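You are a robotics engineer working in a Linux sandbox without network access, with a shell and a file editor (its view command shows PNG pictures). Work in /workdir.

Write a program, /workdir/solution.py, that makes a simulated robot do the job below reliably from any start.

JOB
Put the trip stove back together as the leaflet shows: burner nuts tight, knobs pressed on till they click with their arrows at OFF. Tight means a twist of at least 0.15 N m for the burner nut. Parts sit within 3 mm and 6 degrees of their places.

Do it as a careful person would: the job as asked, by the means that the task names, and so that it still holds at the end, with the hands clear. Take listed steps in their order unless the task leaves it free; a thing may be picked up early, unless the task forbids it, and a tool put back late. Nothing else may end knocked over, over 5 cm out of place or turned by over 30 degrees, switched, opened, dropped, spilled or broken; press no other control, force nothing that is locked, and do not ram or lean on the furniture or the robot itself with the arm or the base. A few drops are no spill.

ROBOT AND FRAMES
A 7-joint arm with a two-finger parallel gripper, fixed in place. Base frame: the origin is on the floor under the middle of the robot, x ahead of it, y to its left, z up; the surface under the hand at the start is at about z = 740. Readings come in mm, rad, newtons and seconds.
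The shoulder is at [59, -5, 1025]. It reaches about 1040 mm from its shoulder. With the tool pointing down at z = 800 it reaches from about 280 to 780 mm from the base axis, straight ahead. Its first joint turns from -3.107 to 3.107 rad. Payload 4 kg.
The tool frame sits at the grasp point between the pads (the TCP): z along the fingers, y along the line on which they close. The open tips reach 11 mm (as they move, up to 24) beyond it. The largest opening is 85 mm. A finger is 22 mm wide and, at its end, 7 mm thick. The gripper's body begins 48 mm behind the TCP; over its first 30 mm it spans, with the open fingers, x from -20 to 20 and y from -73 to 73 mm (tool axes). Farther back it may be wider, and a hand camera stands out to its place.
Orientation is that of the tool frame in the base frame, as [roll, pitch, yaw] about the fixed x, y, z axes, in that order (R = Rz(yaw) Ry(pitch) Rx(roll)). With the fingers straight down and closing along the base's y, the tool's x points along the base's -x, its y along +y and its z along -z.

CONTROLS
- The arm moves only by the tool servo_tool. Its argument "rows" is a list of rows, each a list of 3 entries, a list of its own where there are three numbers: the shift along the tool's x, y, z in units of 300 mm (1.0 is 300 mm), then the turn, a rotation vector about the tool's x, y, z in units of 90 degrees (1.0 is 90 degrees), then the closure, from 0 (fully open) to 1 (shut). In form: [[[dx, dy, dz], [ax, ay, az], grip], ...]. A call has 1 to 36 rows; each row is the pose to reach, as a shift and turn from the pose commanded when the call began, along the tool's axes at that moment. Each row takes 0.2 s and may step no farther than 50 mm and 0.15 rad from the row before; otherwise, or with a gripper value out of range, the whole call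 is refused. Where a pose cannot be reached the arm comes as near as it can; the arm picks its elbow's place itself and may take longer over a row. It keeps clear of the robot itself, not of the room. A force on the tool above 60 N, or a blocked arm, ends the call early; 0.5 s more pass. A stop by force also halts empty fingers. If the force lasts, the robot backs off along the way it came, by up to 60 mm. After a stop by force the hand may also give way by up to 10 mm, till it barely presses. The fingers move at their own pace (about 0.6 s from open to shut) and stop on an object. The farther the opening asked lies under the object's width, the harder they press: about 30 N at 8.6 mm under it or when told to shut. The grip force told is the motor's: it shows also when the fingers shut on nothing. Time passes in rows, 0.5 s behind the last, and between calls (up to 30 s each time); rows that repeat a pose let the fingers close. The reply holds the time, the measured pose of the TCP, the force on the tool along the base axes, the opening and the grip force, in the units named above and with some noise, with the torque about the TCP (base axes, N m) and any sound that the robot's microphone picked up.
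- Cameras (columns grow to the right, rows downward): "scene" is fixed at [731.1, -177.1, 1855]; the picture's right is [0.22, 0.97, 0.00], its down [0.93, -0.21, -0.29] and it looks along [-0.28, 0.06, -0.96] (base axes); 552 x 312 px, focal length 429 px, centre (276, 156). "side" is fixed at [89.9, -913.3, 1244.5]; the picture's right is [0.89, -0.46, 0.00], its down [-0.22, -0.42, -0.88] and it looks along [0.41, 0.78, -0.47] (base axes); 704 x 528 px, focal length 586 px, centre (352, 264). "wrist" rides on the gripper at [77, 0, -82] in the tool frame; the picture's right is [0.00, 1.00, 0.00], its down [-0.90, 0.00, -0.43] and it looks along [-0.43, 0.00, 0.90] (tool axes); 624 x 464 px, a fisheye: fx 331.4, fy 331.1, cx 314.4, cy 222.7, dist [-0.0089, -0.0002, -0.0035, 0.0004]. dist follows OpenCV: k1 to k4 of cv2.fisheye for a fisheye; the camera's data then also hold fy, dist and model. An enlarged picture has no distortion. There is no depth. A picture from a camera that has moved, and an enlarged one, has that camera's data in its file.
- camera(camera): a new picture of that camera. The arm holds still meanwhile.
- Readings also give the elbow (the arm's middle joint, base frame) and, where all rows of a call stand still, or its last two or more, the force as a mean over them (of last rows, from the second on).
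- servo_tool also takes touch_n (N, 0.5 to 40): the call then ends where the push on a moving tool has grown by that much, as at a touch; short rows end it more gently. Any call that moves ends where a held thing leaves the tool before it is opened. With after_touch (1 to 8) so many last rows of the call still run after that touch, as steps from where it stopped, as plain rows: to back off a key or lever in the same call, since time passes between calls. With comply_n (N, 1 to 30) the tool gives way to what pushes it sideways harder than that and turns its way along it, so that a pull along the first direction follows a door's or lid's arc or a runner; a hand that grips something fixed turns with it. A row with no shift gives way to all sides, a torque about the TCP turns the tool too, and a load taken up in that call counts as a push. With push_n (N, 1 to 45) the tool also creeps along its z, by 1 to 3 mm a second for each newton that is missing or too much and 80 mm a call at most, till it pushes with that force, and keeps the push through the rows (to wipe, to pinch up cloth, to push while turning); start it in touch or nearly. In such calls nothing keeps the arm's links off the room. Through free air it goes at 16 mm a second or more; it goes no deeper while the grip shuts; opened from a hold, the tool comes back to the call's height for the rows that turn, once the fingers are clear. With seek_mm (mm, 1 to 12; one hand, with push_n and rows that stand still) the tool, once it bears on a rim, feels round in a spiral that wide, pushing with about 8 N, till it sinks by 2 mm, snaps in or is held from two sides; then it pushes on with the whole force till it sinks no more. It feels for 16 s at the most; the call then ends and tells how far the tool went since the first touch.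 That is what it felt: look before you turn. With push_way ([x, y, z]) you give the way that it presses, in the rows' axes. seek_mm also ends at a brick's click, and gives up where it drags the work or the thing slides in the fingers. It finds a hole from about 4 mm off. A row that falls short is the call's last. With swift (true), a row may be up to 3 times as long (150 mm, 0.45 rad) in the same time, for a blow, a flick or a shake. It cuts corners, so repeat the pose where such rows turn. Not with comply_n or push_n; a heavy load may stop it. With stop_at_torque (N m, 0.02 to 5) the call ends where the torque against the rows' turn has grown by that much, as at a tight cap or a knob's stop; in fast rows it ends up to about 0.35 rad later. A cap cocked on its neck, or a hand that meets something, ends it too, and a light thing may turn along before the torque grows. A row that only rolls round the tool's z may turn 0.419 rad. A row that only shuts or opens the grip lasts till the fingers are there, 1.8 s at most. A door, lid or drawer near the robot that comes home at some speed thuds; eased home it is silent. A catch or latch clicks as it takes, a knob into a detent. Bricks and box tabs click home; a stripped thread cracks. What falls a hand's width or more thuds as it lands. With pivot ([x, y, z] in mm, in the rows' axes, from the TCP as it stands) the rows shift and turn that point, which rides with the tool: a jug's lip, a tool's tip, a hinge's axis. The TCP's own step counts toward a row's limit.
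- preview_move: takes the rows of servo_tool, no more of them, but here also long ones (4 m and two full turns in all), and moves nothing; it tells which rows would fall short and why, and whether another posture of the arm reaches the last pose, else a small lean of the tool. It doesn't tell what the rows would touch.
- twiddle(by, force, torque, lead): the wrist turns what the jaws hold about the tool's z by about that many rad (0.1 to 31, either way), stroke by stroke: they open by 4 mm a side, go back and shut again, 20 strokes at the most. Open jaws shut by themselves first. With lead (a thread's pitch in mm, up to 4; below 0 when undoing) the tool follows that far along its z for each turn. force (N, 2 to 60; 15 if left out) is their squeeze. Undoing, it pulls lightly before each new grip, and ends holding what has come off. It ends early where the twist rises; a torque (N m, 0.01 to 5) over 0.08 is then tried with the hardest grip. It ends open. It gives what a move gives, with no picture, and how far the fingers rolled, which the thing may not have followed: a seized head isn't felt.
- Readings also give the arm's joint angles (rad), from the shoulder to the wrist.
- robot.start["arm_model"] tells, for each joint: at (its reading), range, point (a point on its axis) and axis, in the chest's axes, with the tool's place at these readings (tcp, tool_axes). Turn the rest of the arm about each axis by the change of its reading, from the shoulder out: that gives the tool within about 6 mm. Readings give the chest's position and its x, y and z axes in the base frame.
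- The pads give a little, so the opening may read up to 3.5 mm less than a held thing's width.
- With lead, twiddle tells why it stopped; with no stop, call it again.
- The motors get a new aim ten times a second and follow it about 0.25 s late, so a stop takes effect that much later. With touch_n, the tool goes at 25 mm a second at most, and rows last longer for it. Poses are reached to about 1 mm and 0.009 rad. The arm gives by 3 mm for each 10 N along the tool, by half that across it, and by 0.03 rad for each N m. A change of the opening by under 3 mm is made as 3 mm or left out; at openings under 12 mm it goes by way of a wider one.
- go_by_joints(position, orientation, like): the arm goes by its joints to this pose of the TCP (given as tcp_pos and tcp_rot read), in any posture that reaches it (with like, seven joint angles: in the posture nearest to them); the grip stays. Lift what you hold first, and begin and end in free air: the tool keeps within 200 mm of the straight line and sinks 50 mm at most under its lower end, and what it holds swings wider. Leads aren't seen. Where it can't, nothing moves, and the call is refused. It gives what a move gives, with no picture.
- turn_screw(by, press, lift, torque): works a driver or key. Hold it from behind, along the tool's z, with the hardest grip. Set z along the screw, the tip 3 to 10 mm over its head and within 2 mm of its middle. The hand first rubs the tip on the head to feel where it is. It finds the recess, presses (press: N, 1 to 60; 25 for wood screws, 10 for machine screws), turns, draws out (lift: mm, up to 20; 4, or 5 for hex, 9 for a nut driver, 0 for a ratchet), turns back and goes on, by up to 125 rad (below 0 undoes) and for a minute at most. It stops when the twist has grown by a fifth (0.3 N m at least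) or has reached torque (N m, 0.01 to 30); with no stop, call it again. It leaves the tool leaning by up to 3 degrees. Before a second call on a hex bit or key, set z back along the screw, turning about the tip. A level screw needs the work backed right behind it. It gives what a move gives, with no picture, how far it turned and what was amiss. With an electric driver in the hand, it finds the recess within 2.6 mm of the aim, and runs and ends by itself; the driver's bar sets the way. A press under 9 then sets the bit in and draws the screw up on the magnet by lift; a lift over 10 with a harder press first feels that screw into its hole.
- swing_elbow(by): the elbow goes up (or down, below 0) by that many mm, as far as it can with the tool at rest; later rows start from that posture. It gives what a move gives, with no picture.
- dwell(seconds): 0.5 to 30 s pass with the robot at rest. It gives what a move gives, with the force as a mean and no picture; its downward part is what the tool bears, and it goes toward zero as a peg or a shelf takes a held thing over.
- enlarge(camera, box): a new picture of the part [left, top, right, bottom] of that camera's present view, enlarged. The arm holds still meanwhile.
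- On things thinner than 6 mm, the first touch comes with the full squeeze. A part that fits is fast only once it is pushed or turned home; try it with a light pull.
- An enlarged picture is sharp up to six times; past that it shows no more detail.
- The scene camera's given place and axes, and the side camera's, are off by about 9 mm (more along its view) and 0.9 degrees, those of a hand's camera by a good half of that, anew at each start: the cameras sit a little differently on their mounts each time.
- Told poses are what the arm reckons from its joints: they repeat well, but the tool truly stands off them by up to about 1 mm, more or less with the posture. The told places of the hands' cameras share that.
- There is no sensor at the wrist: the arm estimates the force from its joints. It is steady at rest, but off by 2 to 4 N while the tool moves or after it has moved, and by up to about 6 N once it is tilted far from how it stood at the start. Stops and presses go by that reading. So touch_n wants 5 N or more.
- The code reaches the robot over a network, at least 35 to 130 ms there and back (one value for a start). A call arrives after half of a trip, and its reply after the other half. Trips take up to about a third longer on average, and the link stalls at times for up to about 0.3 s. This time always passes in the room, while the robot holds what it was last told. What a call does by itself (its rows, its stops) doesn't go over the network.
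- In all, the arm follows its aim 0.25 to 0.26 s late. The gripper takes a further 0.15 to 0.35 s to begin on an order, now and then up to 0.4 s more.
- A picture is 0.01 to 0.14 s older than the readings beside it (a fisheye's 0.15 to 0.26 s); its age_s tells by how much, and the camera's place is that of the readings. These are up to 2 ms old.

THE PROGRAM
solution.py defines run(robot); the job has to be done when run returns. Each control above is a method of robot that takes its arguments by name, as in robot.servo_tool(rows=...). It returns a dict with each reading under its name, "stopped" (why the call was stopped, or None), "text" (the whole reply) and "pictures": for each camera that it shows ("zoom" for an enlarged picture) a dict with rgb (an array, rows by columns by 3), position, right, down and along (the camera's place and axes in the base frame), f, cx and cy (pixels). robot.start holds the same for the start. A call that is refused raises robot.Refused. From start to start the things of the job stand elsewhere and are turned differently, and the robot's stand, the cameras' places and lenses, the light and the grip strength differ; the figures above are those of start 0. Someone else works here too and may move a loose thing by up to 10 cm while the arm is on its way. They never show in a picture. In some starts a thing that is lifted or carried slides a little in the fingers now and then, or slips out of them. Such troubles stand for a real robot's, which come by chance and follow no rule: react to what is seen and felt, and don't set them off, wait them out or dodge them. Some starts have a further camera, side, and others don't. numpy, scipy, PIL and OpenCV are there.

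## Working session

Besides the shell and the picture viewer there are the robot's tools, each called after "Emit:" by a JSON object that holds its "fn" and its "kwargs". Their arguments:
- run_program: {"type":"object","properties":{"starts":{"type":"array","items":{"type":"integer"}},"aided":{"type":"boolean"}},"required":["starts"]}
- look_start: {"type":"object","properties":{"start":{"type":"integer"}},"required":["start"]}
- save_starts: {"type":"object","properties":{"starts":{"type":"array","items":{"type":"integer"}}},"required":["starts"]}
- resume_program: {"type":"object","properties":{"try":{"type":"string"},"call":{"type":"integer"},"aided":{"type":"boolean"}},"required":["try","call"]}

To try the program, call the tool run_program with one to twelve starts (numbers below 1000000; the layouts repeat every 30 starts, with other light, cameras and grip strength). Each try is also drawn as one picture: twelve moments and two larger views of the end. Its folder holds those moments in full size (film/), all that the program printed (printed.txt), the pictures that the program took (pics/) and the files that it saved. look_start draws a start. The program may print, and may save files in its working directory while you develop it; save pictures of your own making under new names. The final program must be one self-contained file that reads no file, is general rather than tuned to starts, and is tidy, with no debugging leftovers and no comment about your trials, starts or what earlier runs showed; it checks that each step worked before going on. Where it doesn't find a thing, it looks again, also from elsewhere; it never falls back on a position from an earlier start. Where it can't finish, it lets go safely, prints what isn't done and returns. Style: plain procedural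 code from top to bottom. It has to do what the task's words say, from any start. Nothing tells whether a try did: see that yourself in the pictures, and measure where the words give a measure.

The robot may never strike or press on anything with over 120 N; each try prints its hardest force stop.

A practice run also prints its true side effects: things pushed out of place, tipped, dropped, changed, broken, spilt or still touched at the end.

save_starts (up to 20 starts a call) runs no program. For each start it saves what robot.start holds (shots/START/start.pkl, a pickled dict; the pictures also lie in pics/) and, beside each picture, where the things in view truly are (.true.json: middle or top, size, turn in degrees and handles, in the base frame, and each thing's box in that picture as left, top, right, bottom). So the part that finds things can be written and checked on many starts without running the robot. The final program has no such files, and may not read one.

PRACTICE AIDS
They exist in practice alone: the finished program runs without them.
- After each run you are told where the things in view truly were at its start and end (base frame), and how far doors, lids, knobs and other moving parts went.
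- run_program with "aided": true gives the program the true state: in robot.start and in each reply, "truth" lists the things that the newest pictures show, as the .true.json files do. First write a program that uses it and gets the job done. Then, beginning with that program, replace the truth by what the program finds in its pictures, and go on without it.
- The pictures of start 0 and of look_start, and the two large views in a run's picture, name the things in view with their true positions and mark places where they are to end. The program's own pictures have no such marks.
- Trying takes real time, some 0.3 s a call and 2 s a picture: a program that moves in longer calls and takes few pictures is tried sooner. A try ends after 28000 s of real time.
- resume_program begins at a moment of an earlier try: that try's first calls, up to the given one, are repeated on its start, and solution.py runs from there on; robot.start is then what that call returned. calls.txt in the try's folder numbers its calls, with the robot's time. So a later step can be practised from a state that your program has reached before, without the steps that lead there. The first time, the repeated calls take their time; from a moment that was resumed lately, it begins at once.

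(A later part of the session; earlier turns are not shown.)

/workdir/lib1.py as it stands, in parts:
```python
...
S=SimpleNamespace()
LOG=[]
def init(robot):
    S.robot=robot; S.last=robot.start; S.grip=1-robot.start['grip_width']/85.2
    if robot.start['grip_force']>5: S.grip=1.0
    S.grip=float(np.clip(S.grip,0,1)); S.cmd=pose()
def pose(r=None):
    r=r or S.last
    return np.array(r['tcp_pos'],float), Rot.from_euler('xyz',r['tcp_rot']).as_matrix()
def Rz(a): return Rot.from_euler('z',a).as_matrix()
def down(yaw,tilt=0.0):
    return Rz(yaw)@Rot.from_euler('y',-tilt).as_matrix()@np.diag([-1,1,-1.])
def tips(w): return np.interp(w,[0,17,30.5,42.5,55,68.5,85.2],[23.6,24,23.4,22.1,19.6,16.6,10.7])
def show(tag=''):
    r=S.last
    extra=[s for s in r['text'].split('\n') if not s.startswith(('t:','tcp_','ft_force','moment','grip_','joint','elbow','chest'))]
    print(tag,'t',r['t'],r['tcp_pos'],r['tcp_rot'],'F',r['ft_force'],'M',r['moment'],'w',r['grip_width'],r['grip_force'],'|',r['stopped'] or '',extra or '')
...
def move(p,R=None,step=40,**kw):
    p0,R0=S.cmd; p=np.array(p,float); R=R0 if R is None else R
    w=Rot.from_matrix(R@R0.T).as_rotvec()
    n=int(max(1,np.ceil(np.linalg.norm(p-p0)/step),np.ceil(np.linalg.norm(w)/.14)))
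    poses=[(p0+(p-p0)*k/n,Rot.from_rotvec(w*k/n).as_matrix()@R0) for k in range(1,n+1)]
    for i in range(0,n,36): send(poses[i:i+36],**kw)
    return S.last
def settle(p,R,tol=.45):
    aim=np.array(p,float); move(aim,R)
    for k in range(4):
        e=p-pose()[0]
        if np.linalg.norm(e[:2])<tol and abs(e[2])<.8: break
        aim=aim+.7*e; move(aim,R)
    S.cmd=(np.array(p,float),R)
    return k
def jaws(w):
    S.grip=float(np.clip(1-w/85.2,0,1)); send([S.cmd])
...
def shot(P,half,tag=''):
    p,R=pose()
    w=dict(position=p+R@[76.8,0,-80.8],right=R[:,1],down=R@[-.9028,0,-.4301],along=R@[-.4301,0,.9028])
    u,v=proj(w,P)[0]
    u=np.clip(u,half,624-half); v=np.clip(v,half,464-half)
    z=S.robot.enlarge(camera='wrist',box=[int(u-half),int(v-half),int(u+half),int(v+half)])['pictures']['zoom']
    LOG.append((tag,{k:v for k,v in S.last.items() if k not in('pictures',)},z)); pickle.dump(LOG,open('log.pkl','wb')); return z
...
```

View /workdir/v/a.png

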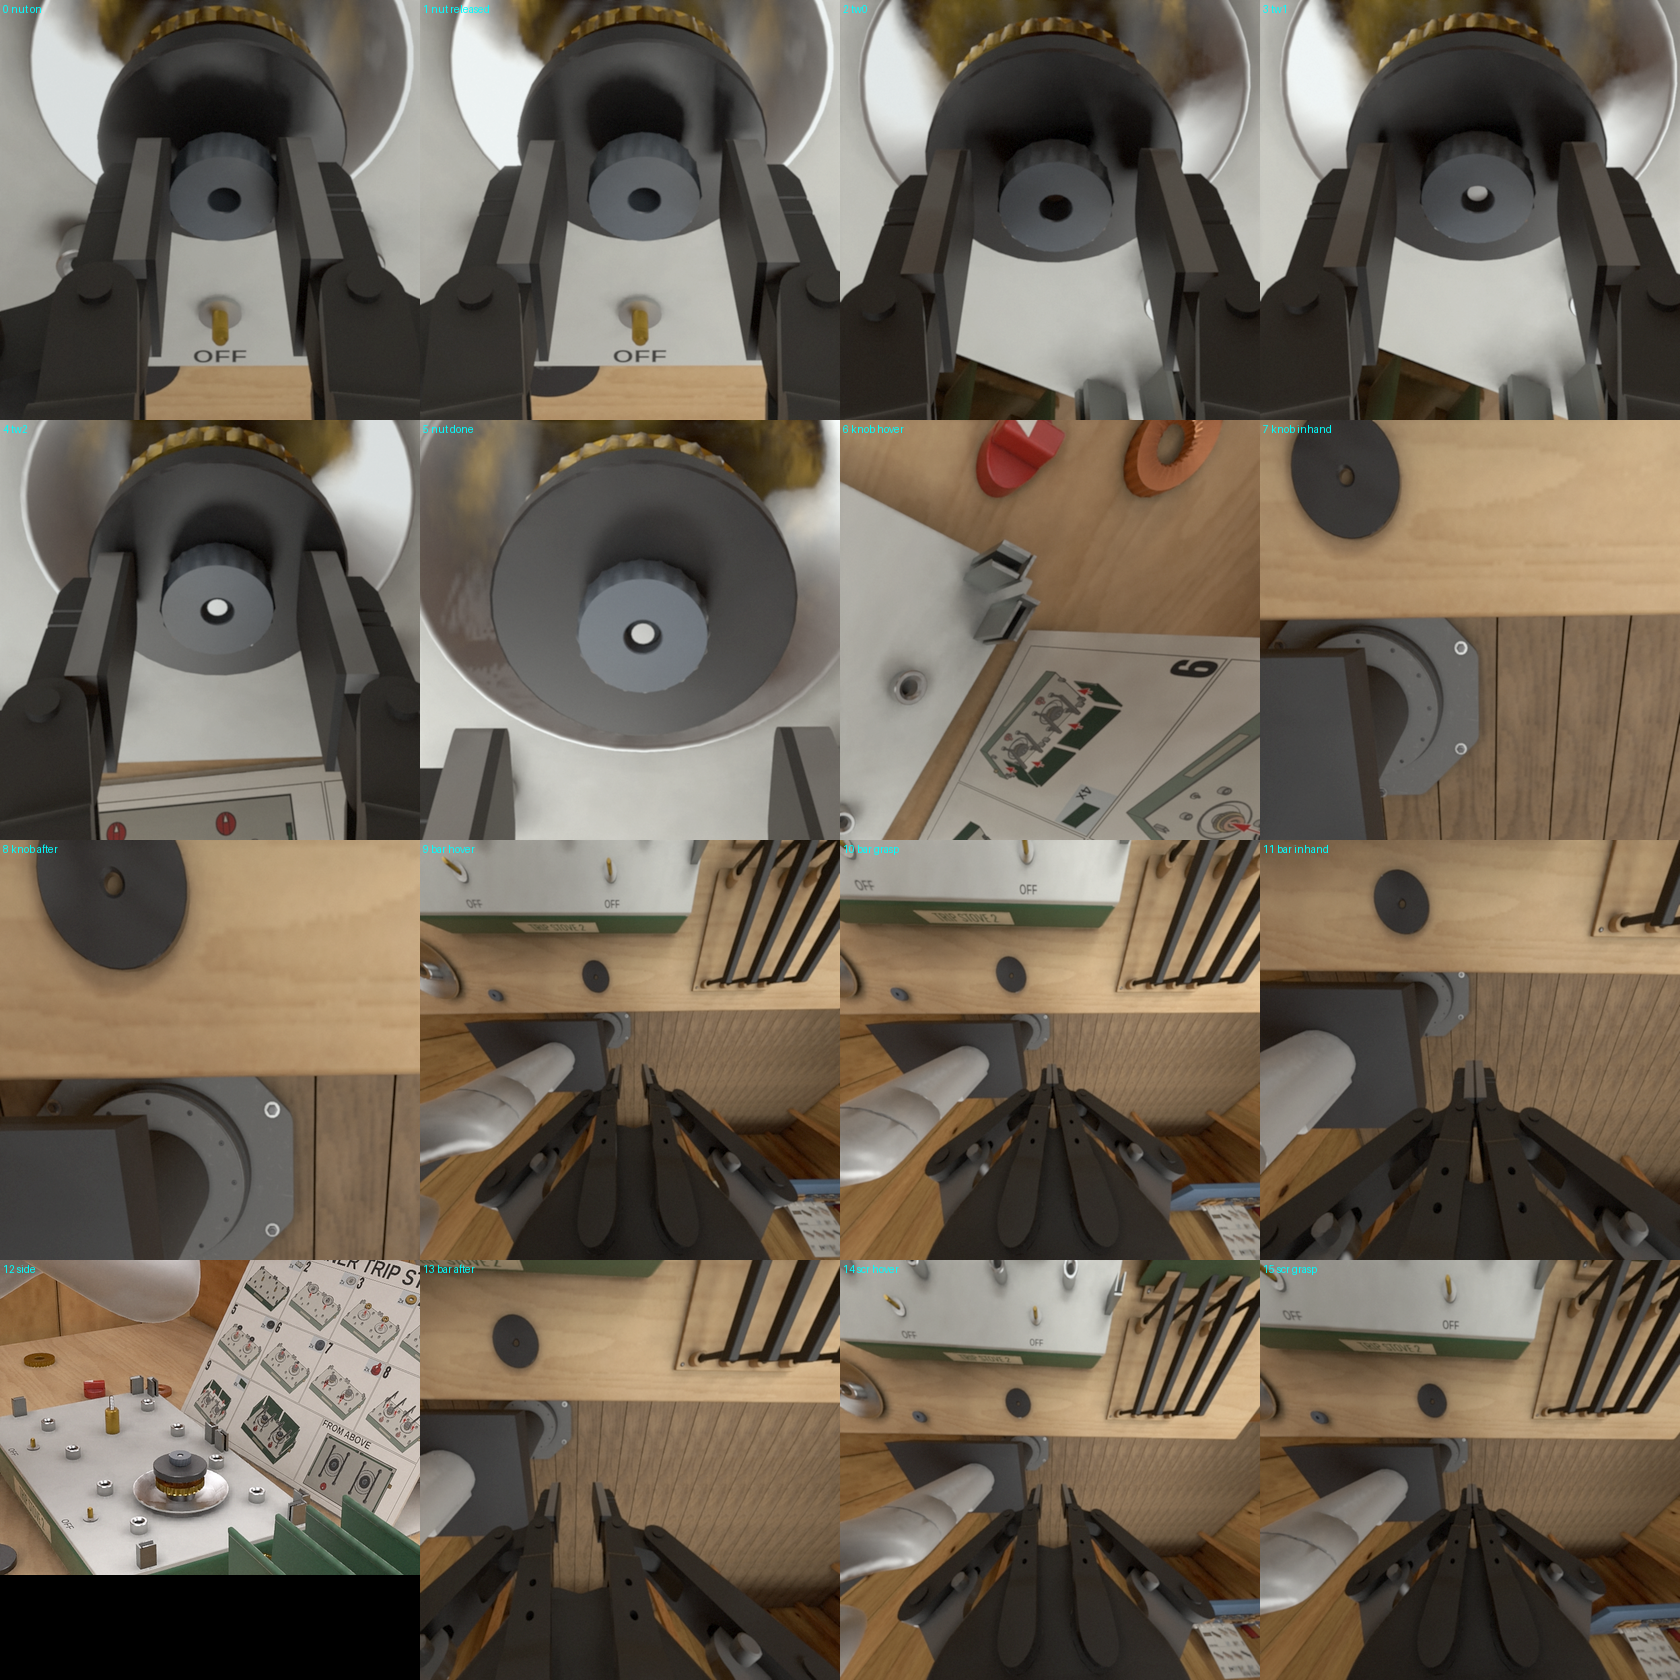

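```bash
cd /workdir && ls -la && cat lib1.py && cat e6.py
```

```text
total 116
drwxr-xr-x  7 agent agent 4096 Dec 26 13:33 .
drwxr-xr-x 22 root  root  4096 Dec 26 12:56 ..
-rw-r--r--  1 agent agent 1769 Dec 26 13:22 cal1.py
-rw-r--r--  1 agent agent  755 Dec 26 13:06 e1.py
-rw-r--r--  1 agent agent 1110 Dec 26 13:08 e2.py
-rw-r--r--  1 agent agent 1273 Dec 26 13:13 e3.py
-rw-r--r--  1 agent agent 1741 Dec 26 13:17 e4.py
-rw-r--r--  1 agent agent 1818 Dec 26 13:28 e5.py
-rw-r--r--  1 agent agent 3191 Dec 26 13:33 e6.py
-rw-r--r--  1 agent agent 1654 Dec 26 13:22 ef.py
-rw-r--r--  1 agent agent 2694 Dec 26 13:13 lib0.py
-rw-r--r--  1 agent agent 2913 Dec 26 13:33 lib1.py
-rw-r--r--  1 agent agent  582 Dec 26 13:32 lm.py
-rw-r--r--  1 agent agent 1002 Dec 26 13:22 m1.py
-rw-r--r--  1 agent agent 1129 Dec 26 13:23 m2.py
-rw-r--r--  1 agent agent  663 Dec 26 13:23 m3.py
-rw-r--r--  1 agent agent 3133 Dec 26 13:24 m4.py
-rw-r--r--  1 agent agent  534 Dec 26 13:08 mont.py
drwxr-xr-x  2 agent agent 4096 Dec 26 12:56 pics
drwxr-xr-x  8 agent agent 4096 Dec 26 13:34 runs
drwxr-xr-x 32 agent agent 4096 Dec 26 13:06 shots
-rw-r--r--  1 agent agent  400 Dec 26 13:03 showtrue.py
-rw-r--r--  1 agent agent 6104 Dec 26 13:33 solution.py
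drwxr-xr-x  3 agent agent 4096 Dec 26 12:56 start0
-rw-r--r--  1 agent agent 1101 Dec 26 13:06 summ.py
drwxr-xr-x  2 agent agent 4096 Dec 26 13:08 v
-rw-r--r--  1 agent agent  224 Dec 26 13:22 x0.npy
import numpy as np, pickle
from types import SimpleNamespace
from scipy.spatial.transform import Rotation as Rot
S=SimpleNamespace()
LOG=[]
def init(robot):
    S.robot=robot; S.last=robot.start; S.grip=1-robot.start['grip_width']/85.2
    if robot.start['grip_force']>5: S.grip=1.0
    S.grip=float(np.clip(S.grip,0,1)); S.cmd=pose()
def pose(r=None):
    r=r or S.last
    return np.array(r['tcp_pos'],float), Rot.from_euler('xyz',r['tcp_rot']).as_matrix()
def Rz(a): return Rot.from_euler('z',a).as_matrix()
def down(yaw,tilt=0.0):
    return Rz(yaw)@Rot.from_euler('y',-tilt).as_matrix()@np.diag([-1,1,-1.])
def tips(w): return np.interp(w,[0,17,30.5,42.5,55,68.5,85.2],[23.6,24,23.4,22.1,19.6,16.6,10.7])
def show(tag=''):
    r=S.last
    extra=[s for s in r['text'].split('\n') if not s.startswith(('t:','tcp_','ft_force','moment','grip_','joint','elbow','chest'))]
    print(tag,'t',r['t'],r['tcp_pos'],r['tcp_rot'],'F',r['ft_force'],'M',r['moment'],'w',r['grip_width'],r['grip_force'],'|',r['stopped'] or '',extra or '')
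def send(poses,**kw):
    p0,R0=S.cmd
    rows=[[list(R0.T@(p-p0)/300),list(Rot.from_matrix(R0.T@R).as_rotvec()/(np.pi/2)),S.grip] for p,R in poses]
    S.last=S.robot.servo_tool(rows=rows,**kw)
    S.cmd=poses[-1]
    if S.last['stopped'] or np.linalg.norm(pose()[0]-S.cmd[0])>6 or 'push_n' in kw or 'stopped in' in S.last['text']: S.cmd=pose()
    return S.last
def move(p,R=None,step=40,**kw):
    p0,R0=S.cmd; p=np.array(p,float); R=R0 if R is None else R
    w=Rot.from_matrix(R@R0.T).as_rotvec()
    n=int(max(1,np.ceil(np.linalg.norm(p-p0)/step),np.ceil(np.linalg.norm(w)/.14)))
    poses=[(p0+(p-p0)*k/n,Rot.from_rotvec(w*k/n).as_matrix()@R0) for k in range(1,n+1)]
    for i in range(0,n,36): send(poses[i:i+36],**kw)
    return S.last
def settle(p,R,tol=.45):
    aim=np.array(p,float); move(aim,R)
    for k in range(4):
        e=p-pose()[0]
        if np.linalg.norm(e[:2])<tol and abs(e[2])<.8: break
        aim=aim+.7*e; move(aim,R)
    S.cmd=(np.array(p,float),R)
    return k
def jaws(w):
    S.grip=float(np.clip(1-w/85.2,0,1)); send([S.cmd])
def proj(pic,P):
    d=np.atleast_2d(P)-pic['position']
    x=d@pic['right']; y=d@pic['down']; z=d@pic['along']
    r=np.hypot(x,y); th=np.arctan2(r,z); s=th/np.maximum(r,1e-9)
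    return np.c_[314.4+331.4*x*s,222.7+331.1*y*s]
def shot(P,half,tag=''):
    p,R=pose()
    w=dict(position=p+R@[76.8,0,-80.8],right=R[:,1],down=R@[-.9028,0,-.4301],along=R@[-.4301,0,.9028])
    u,v=proj(w,P)[0]
    u=np.clip(u,half,624-half); v=np.clip(v,half,464-half)
    z=S.robot.enlarge(camera='wrist',box=[int(u-half),int(v-half),int(u+half),int(v+half)])['pictures']['zoom']
    LOG.append((tag,{k:v for k,v in S.last.items() if k not in('pictures',)},z)); pickle.dump(LOG,open('log.pkl','wb')); return z
c0=np.array([445.72,-99.62,795.]); Q0=Rz(np.radians(-90.5))
W=lambda x,y,z=0: c0+Q0@np.array([x,y,z],float)
Z=np.array([0,0,1.])
def run(robot):
    init(robot)
    p,R=pose(); H=np.radians(179.5)
    move(p-15*Z,step=2,touch_n=6); show('nut touch'); print('bottom',pose()[0][2]-26.6-795)
    S.last=robot.servo_tool(rows=[[[0,0,0],[0,0,0],1]]*5,push_n=5); show('push'); S.cmd=pose()
    shot(W(95,15,55),100,'nut on')
    jaws(33); show('open'); shot(W(95,15,55),100,'nut released')
    q=W(95,15); q[2]=pose()[0][2]; settle(q,down(H)); jaws(0); show('regrip')
    for k in range(6):
        S.last=robot.twiddle(by=25,force=15,torque=.25,lead=1); show('twiddle'); print(S.last['text'][-400:])
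        S.cmd=pose(); S.grip=1-S.last['grip_width']/85.2
        shot(W(95,15,50),100,'tw%d'%k)
        if S.last['stopped']: break
    move(S.cmd[0]+50*Z); shot(W(95,15,50),70,'nut done')
    # knob by base
    kc=np.array([546.4,171.1,740]); arrow=np.radians(179.2)
    R=down(arrow); p=kc+Z*(3+tips(34)); S.grip=1-46/85.2
    move([S.cmd[0][0],S.cmd[0][1],910]); move([p[0],p[1],910],R); move(p+45*Z); shot(kc+12*Z,110,'knob hover')
    settle(p+25*Z,R); move(p,R,step=6,touch_n=8); jaws(0); show('knob shut')
    pg,Rg=pose(); off=Rg.T@(kc-pg); off[1]=0
    move([p[0],p[1],900]); R=down(H); t=W(95,-90)-R@off
    move([t[0],t[1],900],R); settle(t+18*Z,R); shot(pose()[0]+R@off+15*Z,120,'knob inhand')
    move(t-2*Z,step=2,touch_n=6); show('knob touch'); print('bottom',pose()[0][2]-t[2])
    for f in (10,20,30):
        S.last=robot.servo_tool(rows=[[[0,0,0],[0,0,0],1]]*5,push_n=f); show('push %d'%f); S.cmd=pose(); print('bottom',pose()[0][2]-t[2])
    jaws(44); move(S.cmd[0]+40*Z); shot(W(95,-90,15),100,'knob after')
    # bar
    b=np.array([310,-382,811.]); R=down(np.pi); p=b+Z*(tips(10)-14); S.grip=1-26/85.2
    move([S.cmd[0][0],S.cmd[0][1],920]); move([p[0],p[1],920],R); move(p+45*Z); shot(b,230,'bar hover')
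    settle(p+20*Z,R); move(p,R,step=6,touch_n=8); jaws(0); show('bar shut'); shot(b,230,'bar grasp')
    pg,Rg=pose(); off=Rg.T@(b-63*Z-pg); off[1]=0
    move(p+25*Z,step=8); show('out'); move([p[0],p[1],945]); R=down(H); t=W(140,15)-R@off
    move([t[0],t[1],945],R); settle(t+20*Z,R); show('bar over'); shot(pose()[0],230,'bar inhand')
    LOG.append(('side',{},robot.enlarge(camera='side',box=[270,120,470,340])['pictures']['zoom']))
    move(t-3*Z,step=3,touch_n=10); show('bar touch'); print('bottom',pose()[0]-t)
    jaws(24); move(S.cmd[0]+50*Z); shot(W(140,15,60),230,'bar after')
    # screen
    b=np.array([423.2,-450,856.]); R=down(np.pi/2); p=b+Z*(tips(5)-25); S.grip=1-24/85.2
    move([S.cmd[0][0],S.cmd[0][1],950]); move([p[0],p[1],950],R); move(p+45*Z); shot(b,230,'scr hover')
    settle(p+30*Z,R); move(p,R,step=6,touch_n=8); jaws(0); show('scr shut'); shot(b,230,'scr grasp')
    pg,Rg=pose(); off=Rg.T@(b-108*Z-pg); off[1]=0
    move(p+40*Z,step=8); show('out'); move([p[0],p[1],990]); R=down(H-np.pi/2); t=W(98,112.4)-R@off
    move([t[0],t[1],990],R); settle(t+32*Z,R); show('scr over'); shot(pose()[0],230,'scr inhand')
    LOG.append(('side',{},robot.enlarge(camera='side',box=[300,100,520,330])['pictures']['zoom']))
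    move(t-3*Z,step=3,touch_n=10); show('scr touch'); print('bottom',pose()[0]-t)
    jaws(24); move(S.cmd[0]+50*Z); shot(W(98,112,100),230,'scr after')
```

```bash
cd /workdir && cat ef.py cal1.py && ls runs runs/008_start0 && tail -30 runs/008_start0/calls.txt
```

```text
import numpy as np, cv2
from scipy.spatial.transform import Rotation as Rot
from scipy.optimize import least_squares
np.set_printoptions(precision=2,suppress=True,linewidth=200)
def cam(pic,d=np.zeros(6)):
    R=np.c_[pic['right'],pic['down'],pic['along']]
    R=Rot.from_matrix(R).as_matrix()
    return pic['position']+R@d[:3], R@Rot.from_rotvec(d[3:]).as_matrix()
def proj(pic,P,d=np.zeros(6)):
    c,R=cam(pic,d); q=(np.asarray(P,float)-c)@R
    x,y,z=q[...,0],q[...,1],q[...,2]
    if pic.get('model')=='fisheye':
        r=np.hypot(x,y); th=np.arctan2(r,z); k=pic['dist']
        td=th*(1+k[0]*th**2+k[1]*th**4+k[2]*th**6+k[3]*th**8); s=td/np.maximum(r,1e-9)
        return np.stack([pic['cx']+pic['f']*x*s,pic['cy']+pic['fy']*y*s],-1)
    z=np.maximum(z,1e-3)
    return np.stack([pic['cx']+pic['f']*x/z,pic['cy']+pic['f']*y/z],-1)
def sample(img,uv,off=0.0):
    uv=uv.astype(np.float32)-off
    return cv2.remap(img,uv[...,0],uv[...,1],cv2.INTER_LINEAR,borderMode=cv2.BORDER_CONSTANT)
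def Rz(a): return Rot.from_euler('z',a).as_matrix()
def ortho(pic,d,o,Q,xr,yr,z,res):
    xs=np.arange(xr[0],xr[1],res); ys=np.arange(yr[1],yr[0],-res)
    X,Y=np.meshgrid(xs,ys); P=np.stack([X,Y,0*X+z],-1)@Q.T+o
    return sample(pic['rgb'],proj(pic,P,d),.5)
def ray(pic,uv,d):
    c,R=cam(pic,d); v=R@np.array([(uv[0]-pic['cx'])/pic['f'],(uv[1]-pic['cy'])/pic['f'],1]); return c,v/np.linalg.norm(v)
def tri(rays):
    A=sum(np.eye(3)-np.outer(v,v) for c,v in rays); b=sum((np.eye(3)-np.outer(v,v))@c for c,v in rays)
    p=np.linalg.solve(A,b); return p,max(np.linalg.norm(np.cross(p-c,v)) for c,v in rays)
def onz(r,z): return r[0]+r[1]*(z-r[0][2])/r[1][2]
from ef import *
import pickle
L=pickle.load(open('runs/005_start0/log.pkl','rb'))[7::3]+pickle.load(open('runs/006_start0/log.pkl','rb'))[:9]
pics=[z for r,z in L]
def model(x):
    l,w=x[10]/2,x[11]/2
    t=np.linspace(-.95,.95,60)[:,None]
    P=np.vstack([np.c_[t*l,0*t-w],np.c_[t*l,0*t+w],np.c_[0*t-l,t*w],np.c_[0*t+l,t*w]])
    N=np.repeat([[0,1],[0,-1],[1,0],[-1,0]],60,0)
    R=Rz(x[9])
    return np.c_[P,0*P[:,0]]@R.T+x[6:9], np.c_[N,0*P[:,0]]@R.T
x=np.r_[np.zeros(6),445,-100,795,np.radians(-91),420,250]
import sys
OFF=float(sys.argv[1])
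for rng in (14,8,4,3,3):
    obs=[]
    P,N=model(x)
    for pic in pics:
        img=cv2.GaussianBlur(pic['rgb'][...,2].astype(np.float32),(0,0),.7)
        u=proj(pic,P,x[:6]); T=np.cross(N,[0,0,1]); t=proj(pic,P+T,x[:6])-u; t/=np.linalg.norm(t,axis=1)[:,None]
        n=np.c_[-t[:,1],t[:,0]]; n*=np.sign(((proj(pic,P+N,x[:6])-u)*n).sum(1))[:,None]
        s=np.arange(-rng-1,rng+1.01,.5)
        pr=sample(img,u[:,None]+s[None,:,None]*n[:,None],OFF)
        g=pr[:,2:]-pr[:,:-2]; k=g[:,1:-1].argmax(1)+1; i=np.arange(len(k))
        a,b,c=g[i,k-1],g[i,k],g[i,k+1]; o=s[k+1]+.5*np.clip(.5*(a-c)/np.minimum(a-2*b+c,-1e-6),-1,1)
        ok=(b>8)&(u.min(1)>20)&(u.max(1)<604)&(pr[:,-1]>90)&(pr[:,0]>12)
        obs.append((i[ok],(u+o[:,None]*n)[ok],n[ok]))
    def res(x,sep=False):
        P,N=model(x)
        r=[((proj(p,P[i],x[:6])-u)*n).sum(1) for p,(i,u,n) in zip(pics,obs)]
        return r if sep else np.concatenate(r)
    x=least_squares(res,x,loss='cauchy',f_scale=rng/6,x_scale=[1,1,1,.003,.003,.003,1,1,1,.003,1,1]).x
    r=res(x); print(rng,x[:3],np.degrees(x[3:6]),x[6:9],np.degrees(x[9]),x[10:],len(r),np.median(abs(r)))
print([round(float(np.median(abs(r))),2) for r in res(x,True)])
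np.save('x0.npy',x)
runs:
003_start0
004_start0
005_start0
006_start0
007_start0
008_start0

runs/008_start0:
calls.txt
film
film.png
log.pkl
pics
printed.txt
solution.py
155 350.4 s servo_tool
156 351.6 s servo_tool
157 351.7 s enlarge
158 352.5 s servo_tool
159 353.3 s servo_tool
160 354.1 s servo_tool
161 354.8 s servo_tool
162 355.6 s servo_tool
163 356.4 s servo_tool
164 357.2 s servo_tool
165 357.9 s servo_tool
166 358.0 s enlarge
167 358.1 s enlarge
168 360.3 s servo_tool
169 361.5 s servo_tool
170 362.5 s servo_tool
171 362.5 s enlarge
172 363.3 s servo_tool
173 364.1 s servo_tool
174 364.9 s servo_tool
175 365.0 s enlarge
176 365.8 s servo_tool
177 366.6 s servo_tool
178 367.4 s servo_tool
179 368.1 s servo_tool
180 368.9 s servo_tool
181 370.7 s servo_tool
182 371.9 s servo_tool
183 371.9 s enlarge
184 372.7 s servo_tool
```

View /workdir/start0/pics/000_side.png

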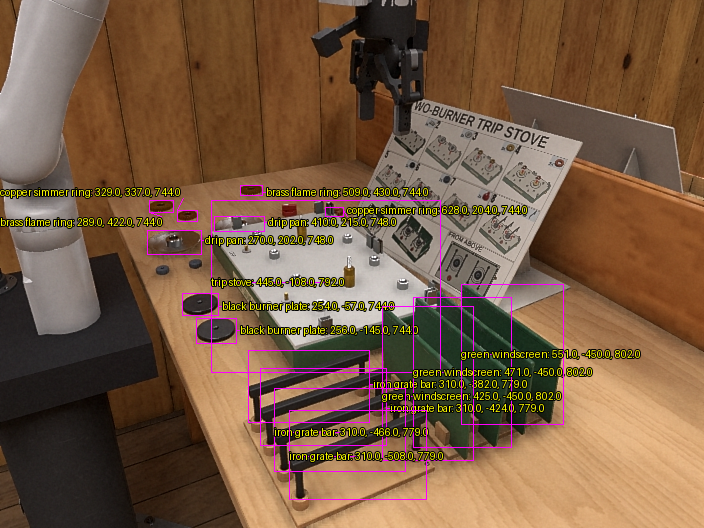

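```bash
cd /workdir && cat > e7.py <<'EOF'
c0=np.array([445.72,-99.62,795.]); Q0=Rz(np.radians(-90.5))
W=lambda x,y,z=0: c0+Q0@np.array([x,y,z],float)
Z=np.array([0,0,1.])
def run(robot):
    init(robot)
    H=np.radians(179.5)
    S.last=robot.go_by_joints(position=[430,0,1050],orientation=list(Rot.from_matrix(down(np.pi)).as_euler('xyz')),like=[0,.3,0,1.6,0,1.2,0]); S.cmd=pose(); show('home')
    # knob by base
    kc=np.array([546.4,171.1,740]); arrow=np.radians(179.2)
    R=down(arrow); p=kc+Z*(3+tips(34)); S.grip=1-46/85.2
    move([p[0],p[1],910],R); move(p+45*Z); shot(kc+12*Z,110,'knob hover')
    settle(p+25*Z,R); move(p,R,step=6,touch_n=8); jaws(0); show('knob shut')
    pg,Rg=pose(); off=Rg.T@(kc-pg); off[1]=0
    move([p[0],p[1],900]); R=down(H); t=W(95,-90)-R@off
    move([t[0],t[1],900],R); settle(t+18*Z,R); shot(pose()[0]+R@off+15*Z,120,'knob inhand')
    move(t-2*Z,step=2,touch_n=6); show('knob touch'); print('bottom',pose()[0][2]-t[2])
    for f in (10,20,30):
        S.last=robot.servo_tool(rows=[[[0,0,0],[0,0,0],1]]*5,push_n=f); show('push %d'%f); S.cmd=pose(); print('bottom',pose()[0][2]-t[2])
    jaws(44); move(S.cmd[0]+40*Z); shot(W(95,-90,15),100,'knob after')
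    # bar
    b=np.array([310,-382,811.]); R=down(np.pi); p=b+Z*(tips(10)-14); S.grip=1-26/85.2
    move([S.cmd[0][0],S.cmd[0][1],920]); move([p[0],p[1],920],R); move(p+45*Z); shot(b,230,'bar hover')
    settle(p+20*Z,R); move(p,R,step=6,touch_n=8); jaws(0); show('bar shut'); shot(b,230,'bar grasp')
    pg,Rg=pose(); off=Rg.T@(b-63*Z-pg); off[1]=0
    move(p+25*Z,step=8); show('out'); move([p[0],p[1],945]); R=down(H); t=W(140,15)-R@off
    move([t[0],t[1],945],R); settle(t+20*Z,R); show('bar over'); shot(pose()[0],230,'bar inhand')
    LOG.append(('side',{},robot.enlarge(camera='side',box=[270,120,470,340])['pictures']['zoom']))
    move(t-3*Z,step=3,touch_n=10); show('bar touch'); print('bottom',pose()[0]-t)
    jaws(24); move(S.cmd[0]+50*Z); shot(W(140,15,60),230,'bar after')
    # screen
    b=np.array([423.2,-450,856.]); R=down(np.pi/2); p=b+Z*(tips(5)-25); S.grip=1-24/85.2
    move([S.cmd[0][0],S.cmd[0][1],950]); move([p[0],p[1],950],R); move(p+45*Z); shot(b,230,'scr hover')
    settle(p+30*Z,R); move(p,R,step=6,touch_n=8); jaws(0); show('scr shut'); shot(b,230,'scr grasp')
    pg,Rg=pose(); off=Rg.T@(b-108*Z-pg); off[1]=0
    move(p+40*Z,step=8); show('out'); move([p[0],p[1],990]); R=down(H-np.pi/2); t=W(98,112.4)-R@off
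    move([t[0],t[1],990],R); settle(t+32*Z,R); show('scr over'); shot(pose()[0],230,'scr inhand')
    LOG.append(('side',{},robot.enlarge(camera='side',box=[300,100,520,330])['pictures']['zoom']))
    move(t-3*Z,step=3,touch_n=10); show('scr touch'); print('bottom',pose()[0]-t)
    jaws(24); move(S.cmd[0]+50*Z); shot(W(98,112,100),230,'scr after')
EOF
cat lib1.py e7.py > solution.py; cat runs/008_start0/printed.txt | head -40
```

```text
nut touch t 129.0 [461.5, -195.1, 867.7] [-3.14, 0.054, -0.009] F [1.5, -1.2, -0.2] M [0.07, 0.2, -0.12] w 23.5 29.8 | stopped in row 8: the force on the tool changed by as much as was asked; the commanded pose now lies on the row's line, as far along as the tool got ["stopped in row 8: the force on the tool changed by as much as was asked; the commanded pose now lies on the row's line, as far along as the tool got"]
bottom 46.10000000000002
push t 130.6 [461.5, -195.1, 867.7] [-3.14, 0.054, -0.01] F [-0.1, -1.8, 5.2] M [0.09, 0.25, -0.13] w 23.5 29.8 |  ['mean force: [0.02, -1.8, 4.54]']
open t 132.5 [461.5, -195.1, 867.7] [-3.14, 0.054, -0.009] F [1.5, -0.9, -0.7] M [0.1, 0.21, -0.11] w 33.5 0.1 |  ['mean force: [1.46, -1.01, -0.59]']
regrip t 135.6 [460.0, -195.0, 867.1] [3.14, -0.003, -0.009] F [1.9, -2.7, 0.5] M [0.37, 0.12, -0.06] w 23.2 29.5 |  ['mean force: [1.62, -2.52, 0.29]']
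twiddle t 198.5 [459.0, -195.4, 863.9] [3.14, 0.005, 2.079] F [2.4, -1.6, 1.5] M [0.2, 0.24, -0.18] w 35.2 0.0 |  ['mean force: [2.48, -1.63, 1.55]', 'fingers rolled: 16.755', 'strokes: 6']
s: [459.0, -195.4, 863.9]
tcp_rot: [3.14, 0.005, 2.079]
ft_force: [2.4, -1.6, 1.5]
mean force: [2.48, -1.63, 1.55]
moment: [0.2, 0.24, -0.18]
grip_width: 35.2
grip_force: 0.0
joint angles: [0.223, 0.752, 1.1, 1.817, -0.77, 1.066, -3.032]
elbow: [346.9, 56.0, 1328.0]
chest position: [0.1, -0.1, 1024.9]
chest axes: [[1.0, 0.0, 0.0], [0.0, 1.0, 0.0], [0.0, 0.0, 1.0]]
fingers rolled: 16.755
strokes: 6
twiddle t 269.9 [459.4, -195.3, 861.6] [-3.133, 0.012, 2.077] F [0.3, -0.9, 0.8] M [0.06, -0.05, -0.09] w 35.2 0.1 |  ['mean force: [0.16, -1.06, 0.76]', 'fingers rolled: 15.708', 'strokes: 6']
.4, -195.3, 861.6]
tcp_rot: [-3.133, 0.012, 2.077]
ft_force: [0.3, -0.9, 0.8]
mean force: [0.16, -1.06, 0.76]
moment: [0.06, -0.05, -0.09]
grip_width: 35.2
grip_force: 0.1
joint angles: [0.243, 0.775, 1.129, 1.819, -0.789, 1.073, -3.023]
elbow: [351.9, 63.0, 1321.0]
chest position: [0.1, -0.1, 1024.9]
chest axes: [[1.0, 0.0, 0.0], [0.0, 1.0, 0.0], [0.0, 0.0, 1.0]]
fingers rolled: 15.708
strokes: 6
twiddle t 310.0 [459.1, -195.3, 860.3] [-3.129, 0.0, 3.077] F [1.8, -1.6, 0.6] M [0.1, 0.14, -0.22] w 35.5 0.1 | the twist at the wrist rose to the torque asked for ['mean force: [1.9, -1.63, 0.47]', 'fingers rolled: 5.62', 'strokes: 4', 'stopped: the twist at the wrist rose to the torque asked for']
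rce: [1.8, -1.6, 0.6]
mean force: [1.9, -1.63, 0.47]
moment: [0.1, 0.14, -0.22]
grip_width: 35.5
grip_force: 0.1
joint angles: [0.124, 0.665, 0.883, 1.819, -0.613, 0.951, -2.183]
```

Emit:
{"fn": "run_program", "kwargs": {"starts": [0], "aided": true}}

```text
start 0: the program ran to its end; ended at 84 s after 67 calls; force stops 0; side effects: none; picture: runs/009_start0/film.png
truly, at the start (base frame, mm): trip stove middle [445.0, -108.0, 792.0], turned -91.0 degrees; drip pan middle [270.0, 202.0, 748.0], turned -94.0 degrees; brass flame ring middle [509.0, 430.0, 744.0], turned -61.0 degrees; copper simmer ring middle [329.0, 337.0, 744.0], turned 71.0 degrees; copper simmer ring middle [628.0, 204.0, 744.0], turned -11.0 degrees; black burner plate middle [254.0, -57.0, 744.0], turned -88.0 degrees; brass flame ring middle [289.0, 422.0, 744.0], turned -12.0 degrees; black burner plate middle [256.0, -145.0, 744.0], turned 19.0 degrees; drip pan middle [410.0, 215.0, 748.0], turned -163.0 degrees; iron grate bar middle [310.0, -382.0, 779.0], turned -90.0 degrees; iron grate bar middle [310.0, -424.0, 779.0], turned -90.0 degrees; green windscreen middle [471.0, -450.0, 802.0], turned -90.0 degrees; green windscreen middle [425.0, -450.0, 802.0], turned -90.0 degrees; iron grate bar middle [310.0, -466.0, 779.0], turned -90.0 degrees; iron grate bar middle [310.0, -508.0, 779.0], turned -90.0 degrees; green windscreen middle [551.0, -450.0, 802.0], turned -90.0 degrees
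truly, at the end (base frame, mm): trip stove middle [445.0, -108.0, 792.0], turned -91.0 degrees; drip pan middle [270.0, 202.0, 748.0], turned -94.0 degrees; brass flame ring middle [509.0, 430.0, 744.0], turned -61.0 degrees; copper simmer ring middle [329.0, 337.0, 744.0], turned 71.0 degrees; copper simmer ring middle [628.0, 204.0, 744.0], turned -11.0 degrees; black burner plate middle [254.0, -57.0, 744.0], turned -88.0 degrees; brass flame ring middle [289.0, 422.0, 744.0], turned -12.0 degrees; black burner plate middle [256.0, -145.0, 744.0], turned 19.0 degrees; drip pan middle [410.0, 215.0, 748.0], turned -163.0 degrees; iron grate bar middle [459.0, -241.0, 826.0], turned -90.0 degrees; iron grate bar middle [310.0, -424.0, 779.0], turned -90.0 degrees; green windscreen middle [471.0, -450.0, 802.0], turned -90.0 degrees; green windscreen middle [557.0, -199.0, 849.0], turned -90.0 degrees; iron grate bar middle [310.0, -466.0, 779.0], turned -90.0 degrees; iron grate bar middle [310.0, -508.0, 779.0], turned -90.0 degrees; green windscreen middle [551.0, -450.0, 802.0], turned -90.0 degrees
home t 7.7 [430.5, 0.0, 1049.9] [3.141, 0.0, 0.0] F [1.8, -1.5, 1.0] M [0.2, 0.1, -0.18] w 85.2 0.0 |  
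knob shut t 17.3 [546.2, 170.9, 766.0] [3.138, -0.003, -0.01] F [2.1, -0.8, 0.6] M [0.07, 0.16, 0.0] w 34.0 29.6 |  ['mean force: [2.16, -0.76, 0.6]']
knob touch t 29.7 [355.3, -193.9, 824.4] [3.141, 0.0, -0.012] F [1.6, -0.8, 0.5] M [0.03, 0.05, -0.07] w 34.0 29.4 | stopped in row 9: the force on the tool changed by as much as was asked; the commanded pose now lies on the row's line, as far along as the tool got ["stopped in row 9: the force on the tool changed by as much as was asked; the commanded pose now lies on the row's line, as far along as the tool got"]
bottom 3.4004165050962456
push 10 t 31.3 [355.4, -194.1, 824.2] [3.141, -0.001, -0.012] F [-0.2, 0.0, 9.9] M [0.07, 0.07, -0.1] w 34.0 29.7 |  ['mean force: [-0.07, -0.01, 9.41]']
bottom 3.200416505096314
push 20 t 32.9 [355.7, -194.0, 821.9] [3.14, -0.002, -0.01] F [-1.4, 1.0, 18.6] M [0.14, 0.18, -0.04] w 34.0 29.8 |  ['mean force: [-1.36, 0.89, 17.16]']
bottom 0.9004165050962456
push 30 t 34.4 [355.8, -194.2, 818.2] [3.141, -0.002, -0.01] F [-3.9, 2.3, 30.5] M [0.08, 0.27, 0.04] w 34.0 30.0 |  ['mean force: [-2.88, 1.87, 26.38]', 'heard: snap']
bottom -2.799583494903686
bar shut t 46.0 [310.2, -381.4, 820.4] [-3.141, 0.0, -0.002] F [2.5, -1.4, 1.7] M [0.23, 0.29, -0.05] w 10.0 30.3 |  ['mean force: [2.44, -1.53, 1.71]']
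out t 47.4 [310.0, -381.8, 846.1] [-3.141, 0.0, -0.002] F [0.9, -1.4, -1.9] M [0.21, 0.05, -0.19] w 10.0 30.1 |  
bar over t 54.5 [459.6, -240.0, 887.4] [-3.142, 0.002, 0.0] F [0.6, -1.2, -2.2] M [0.16, 0.03, -0.05] w 10.0 29.3 |  
bar touch t 56.8 [459.2, -239.9, 867.5] [3.142, 0.0, -0.005] F [-3.0, -1.3, 5.4] M [0.29, 0.13, 0.0] w 10.0 29.7 |  
bottom [-0.49650591 -0.15269791  0.10036854]
scr shut t 70.9 [423.9, -449.8, 854.6] [3.14, -0.002, -1.569] F [2.8, -1.8, 0.4] M [0.17, 0.06, -0.06] w 6.0 28.7 |  ['mean force: [2.13, -1.77, 0.33]']
out t 72.8 [423.4, -450.4, 895.1] [3.136, -0.002, -1.568] F [1.3, -2.3, -0.7] M [0.34, 0.17, -0.26] w 5.5 28.7 |  
scr over t 77.9 [557.6, -198.4, 933.6] [3.14, 0.003, -1.573] F [0.1, 0.1, 0.0] M [0.0, 0.04, -0.17] w 5.5 28.1 |  
scr touch t 81.0 [557.5, -198.7, 901.8] [3.14, 0.002, -1.575] F [0.3, -1.1, 5.2] M [0.2, 0.12, 0.07] w 5.5 28.4 |  
bottom [ 0.23960649 -0.08841149  0.19883549]
```

```bash
cd /workdir && cat lm.py && python3 lm.py runs/009_start0 4 400
```

```text
import pickle,sys
from PIL import Image,ImageDraw
L=pickle.load(open(sys.argv[1]+'/log.pkl','rb')); cols=int(sys.argv[2]); sz=int(sys.argv[3])
idx=eval(sys.argv[4]) if len(sys.argv)>4 else range(len(L))
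idx=[i for i in idx if i<len(L)]
W=Image.new('RGB',(sz*cols,sz*((len(idx)+cols-1)//cols)))
for k,i in enumerate(idx):
    im=Image.fromarray(L[i][2]['rgb']); im=im.resize((sz,sz*im.height//im.width),Image.LANCZOS).point(lambda v:int(255*(v/255)**.75))
    ImageDraw.Draw(im).text((3,3),f'{i} {L[i][0]}',fill=(0,255,255)); W.paste(im,((k%cols)*sz,(k//cols)*sz))
W.save('v/a.png')
```

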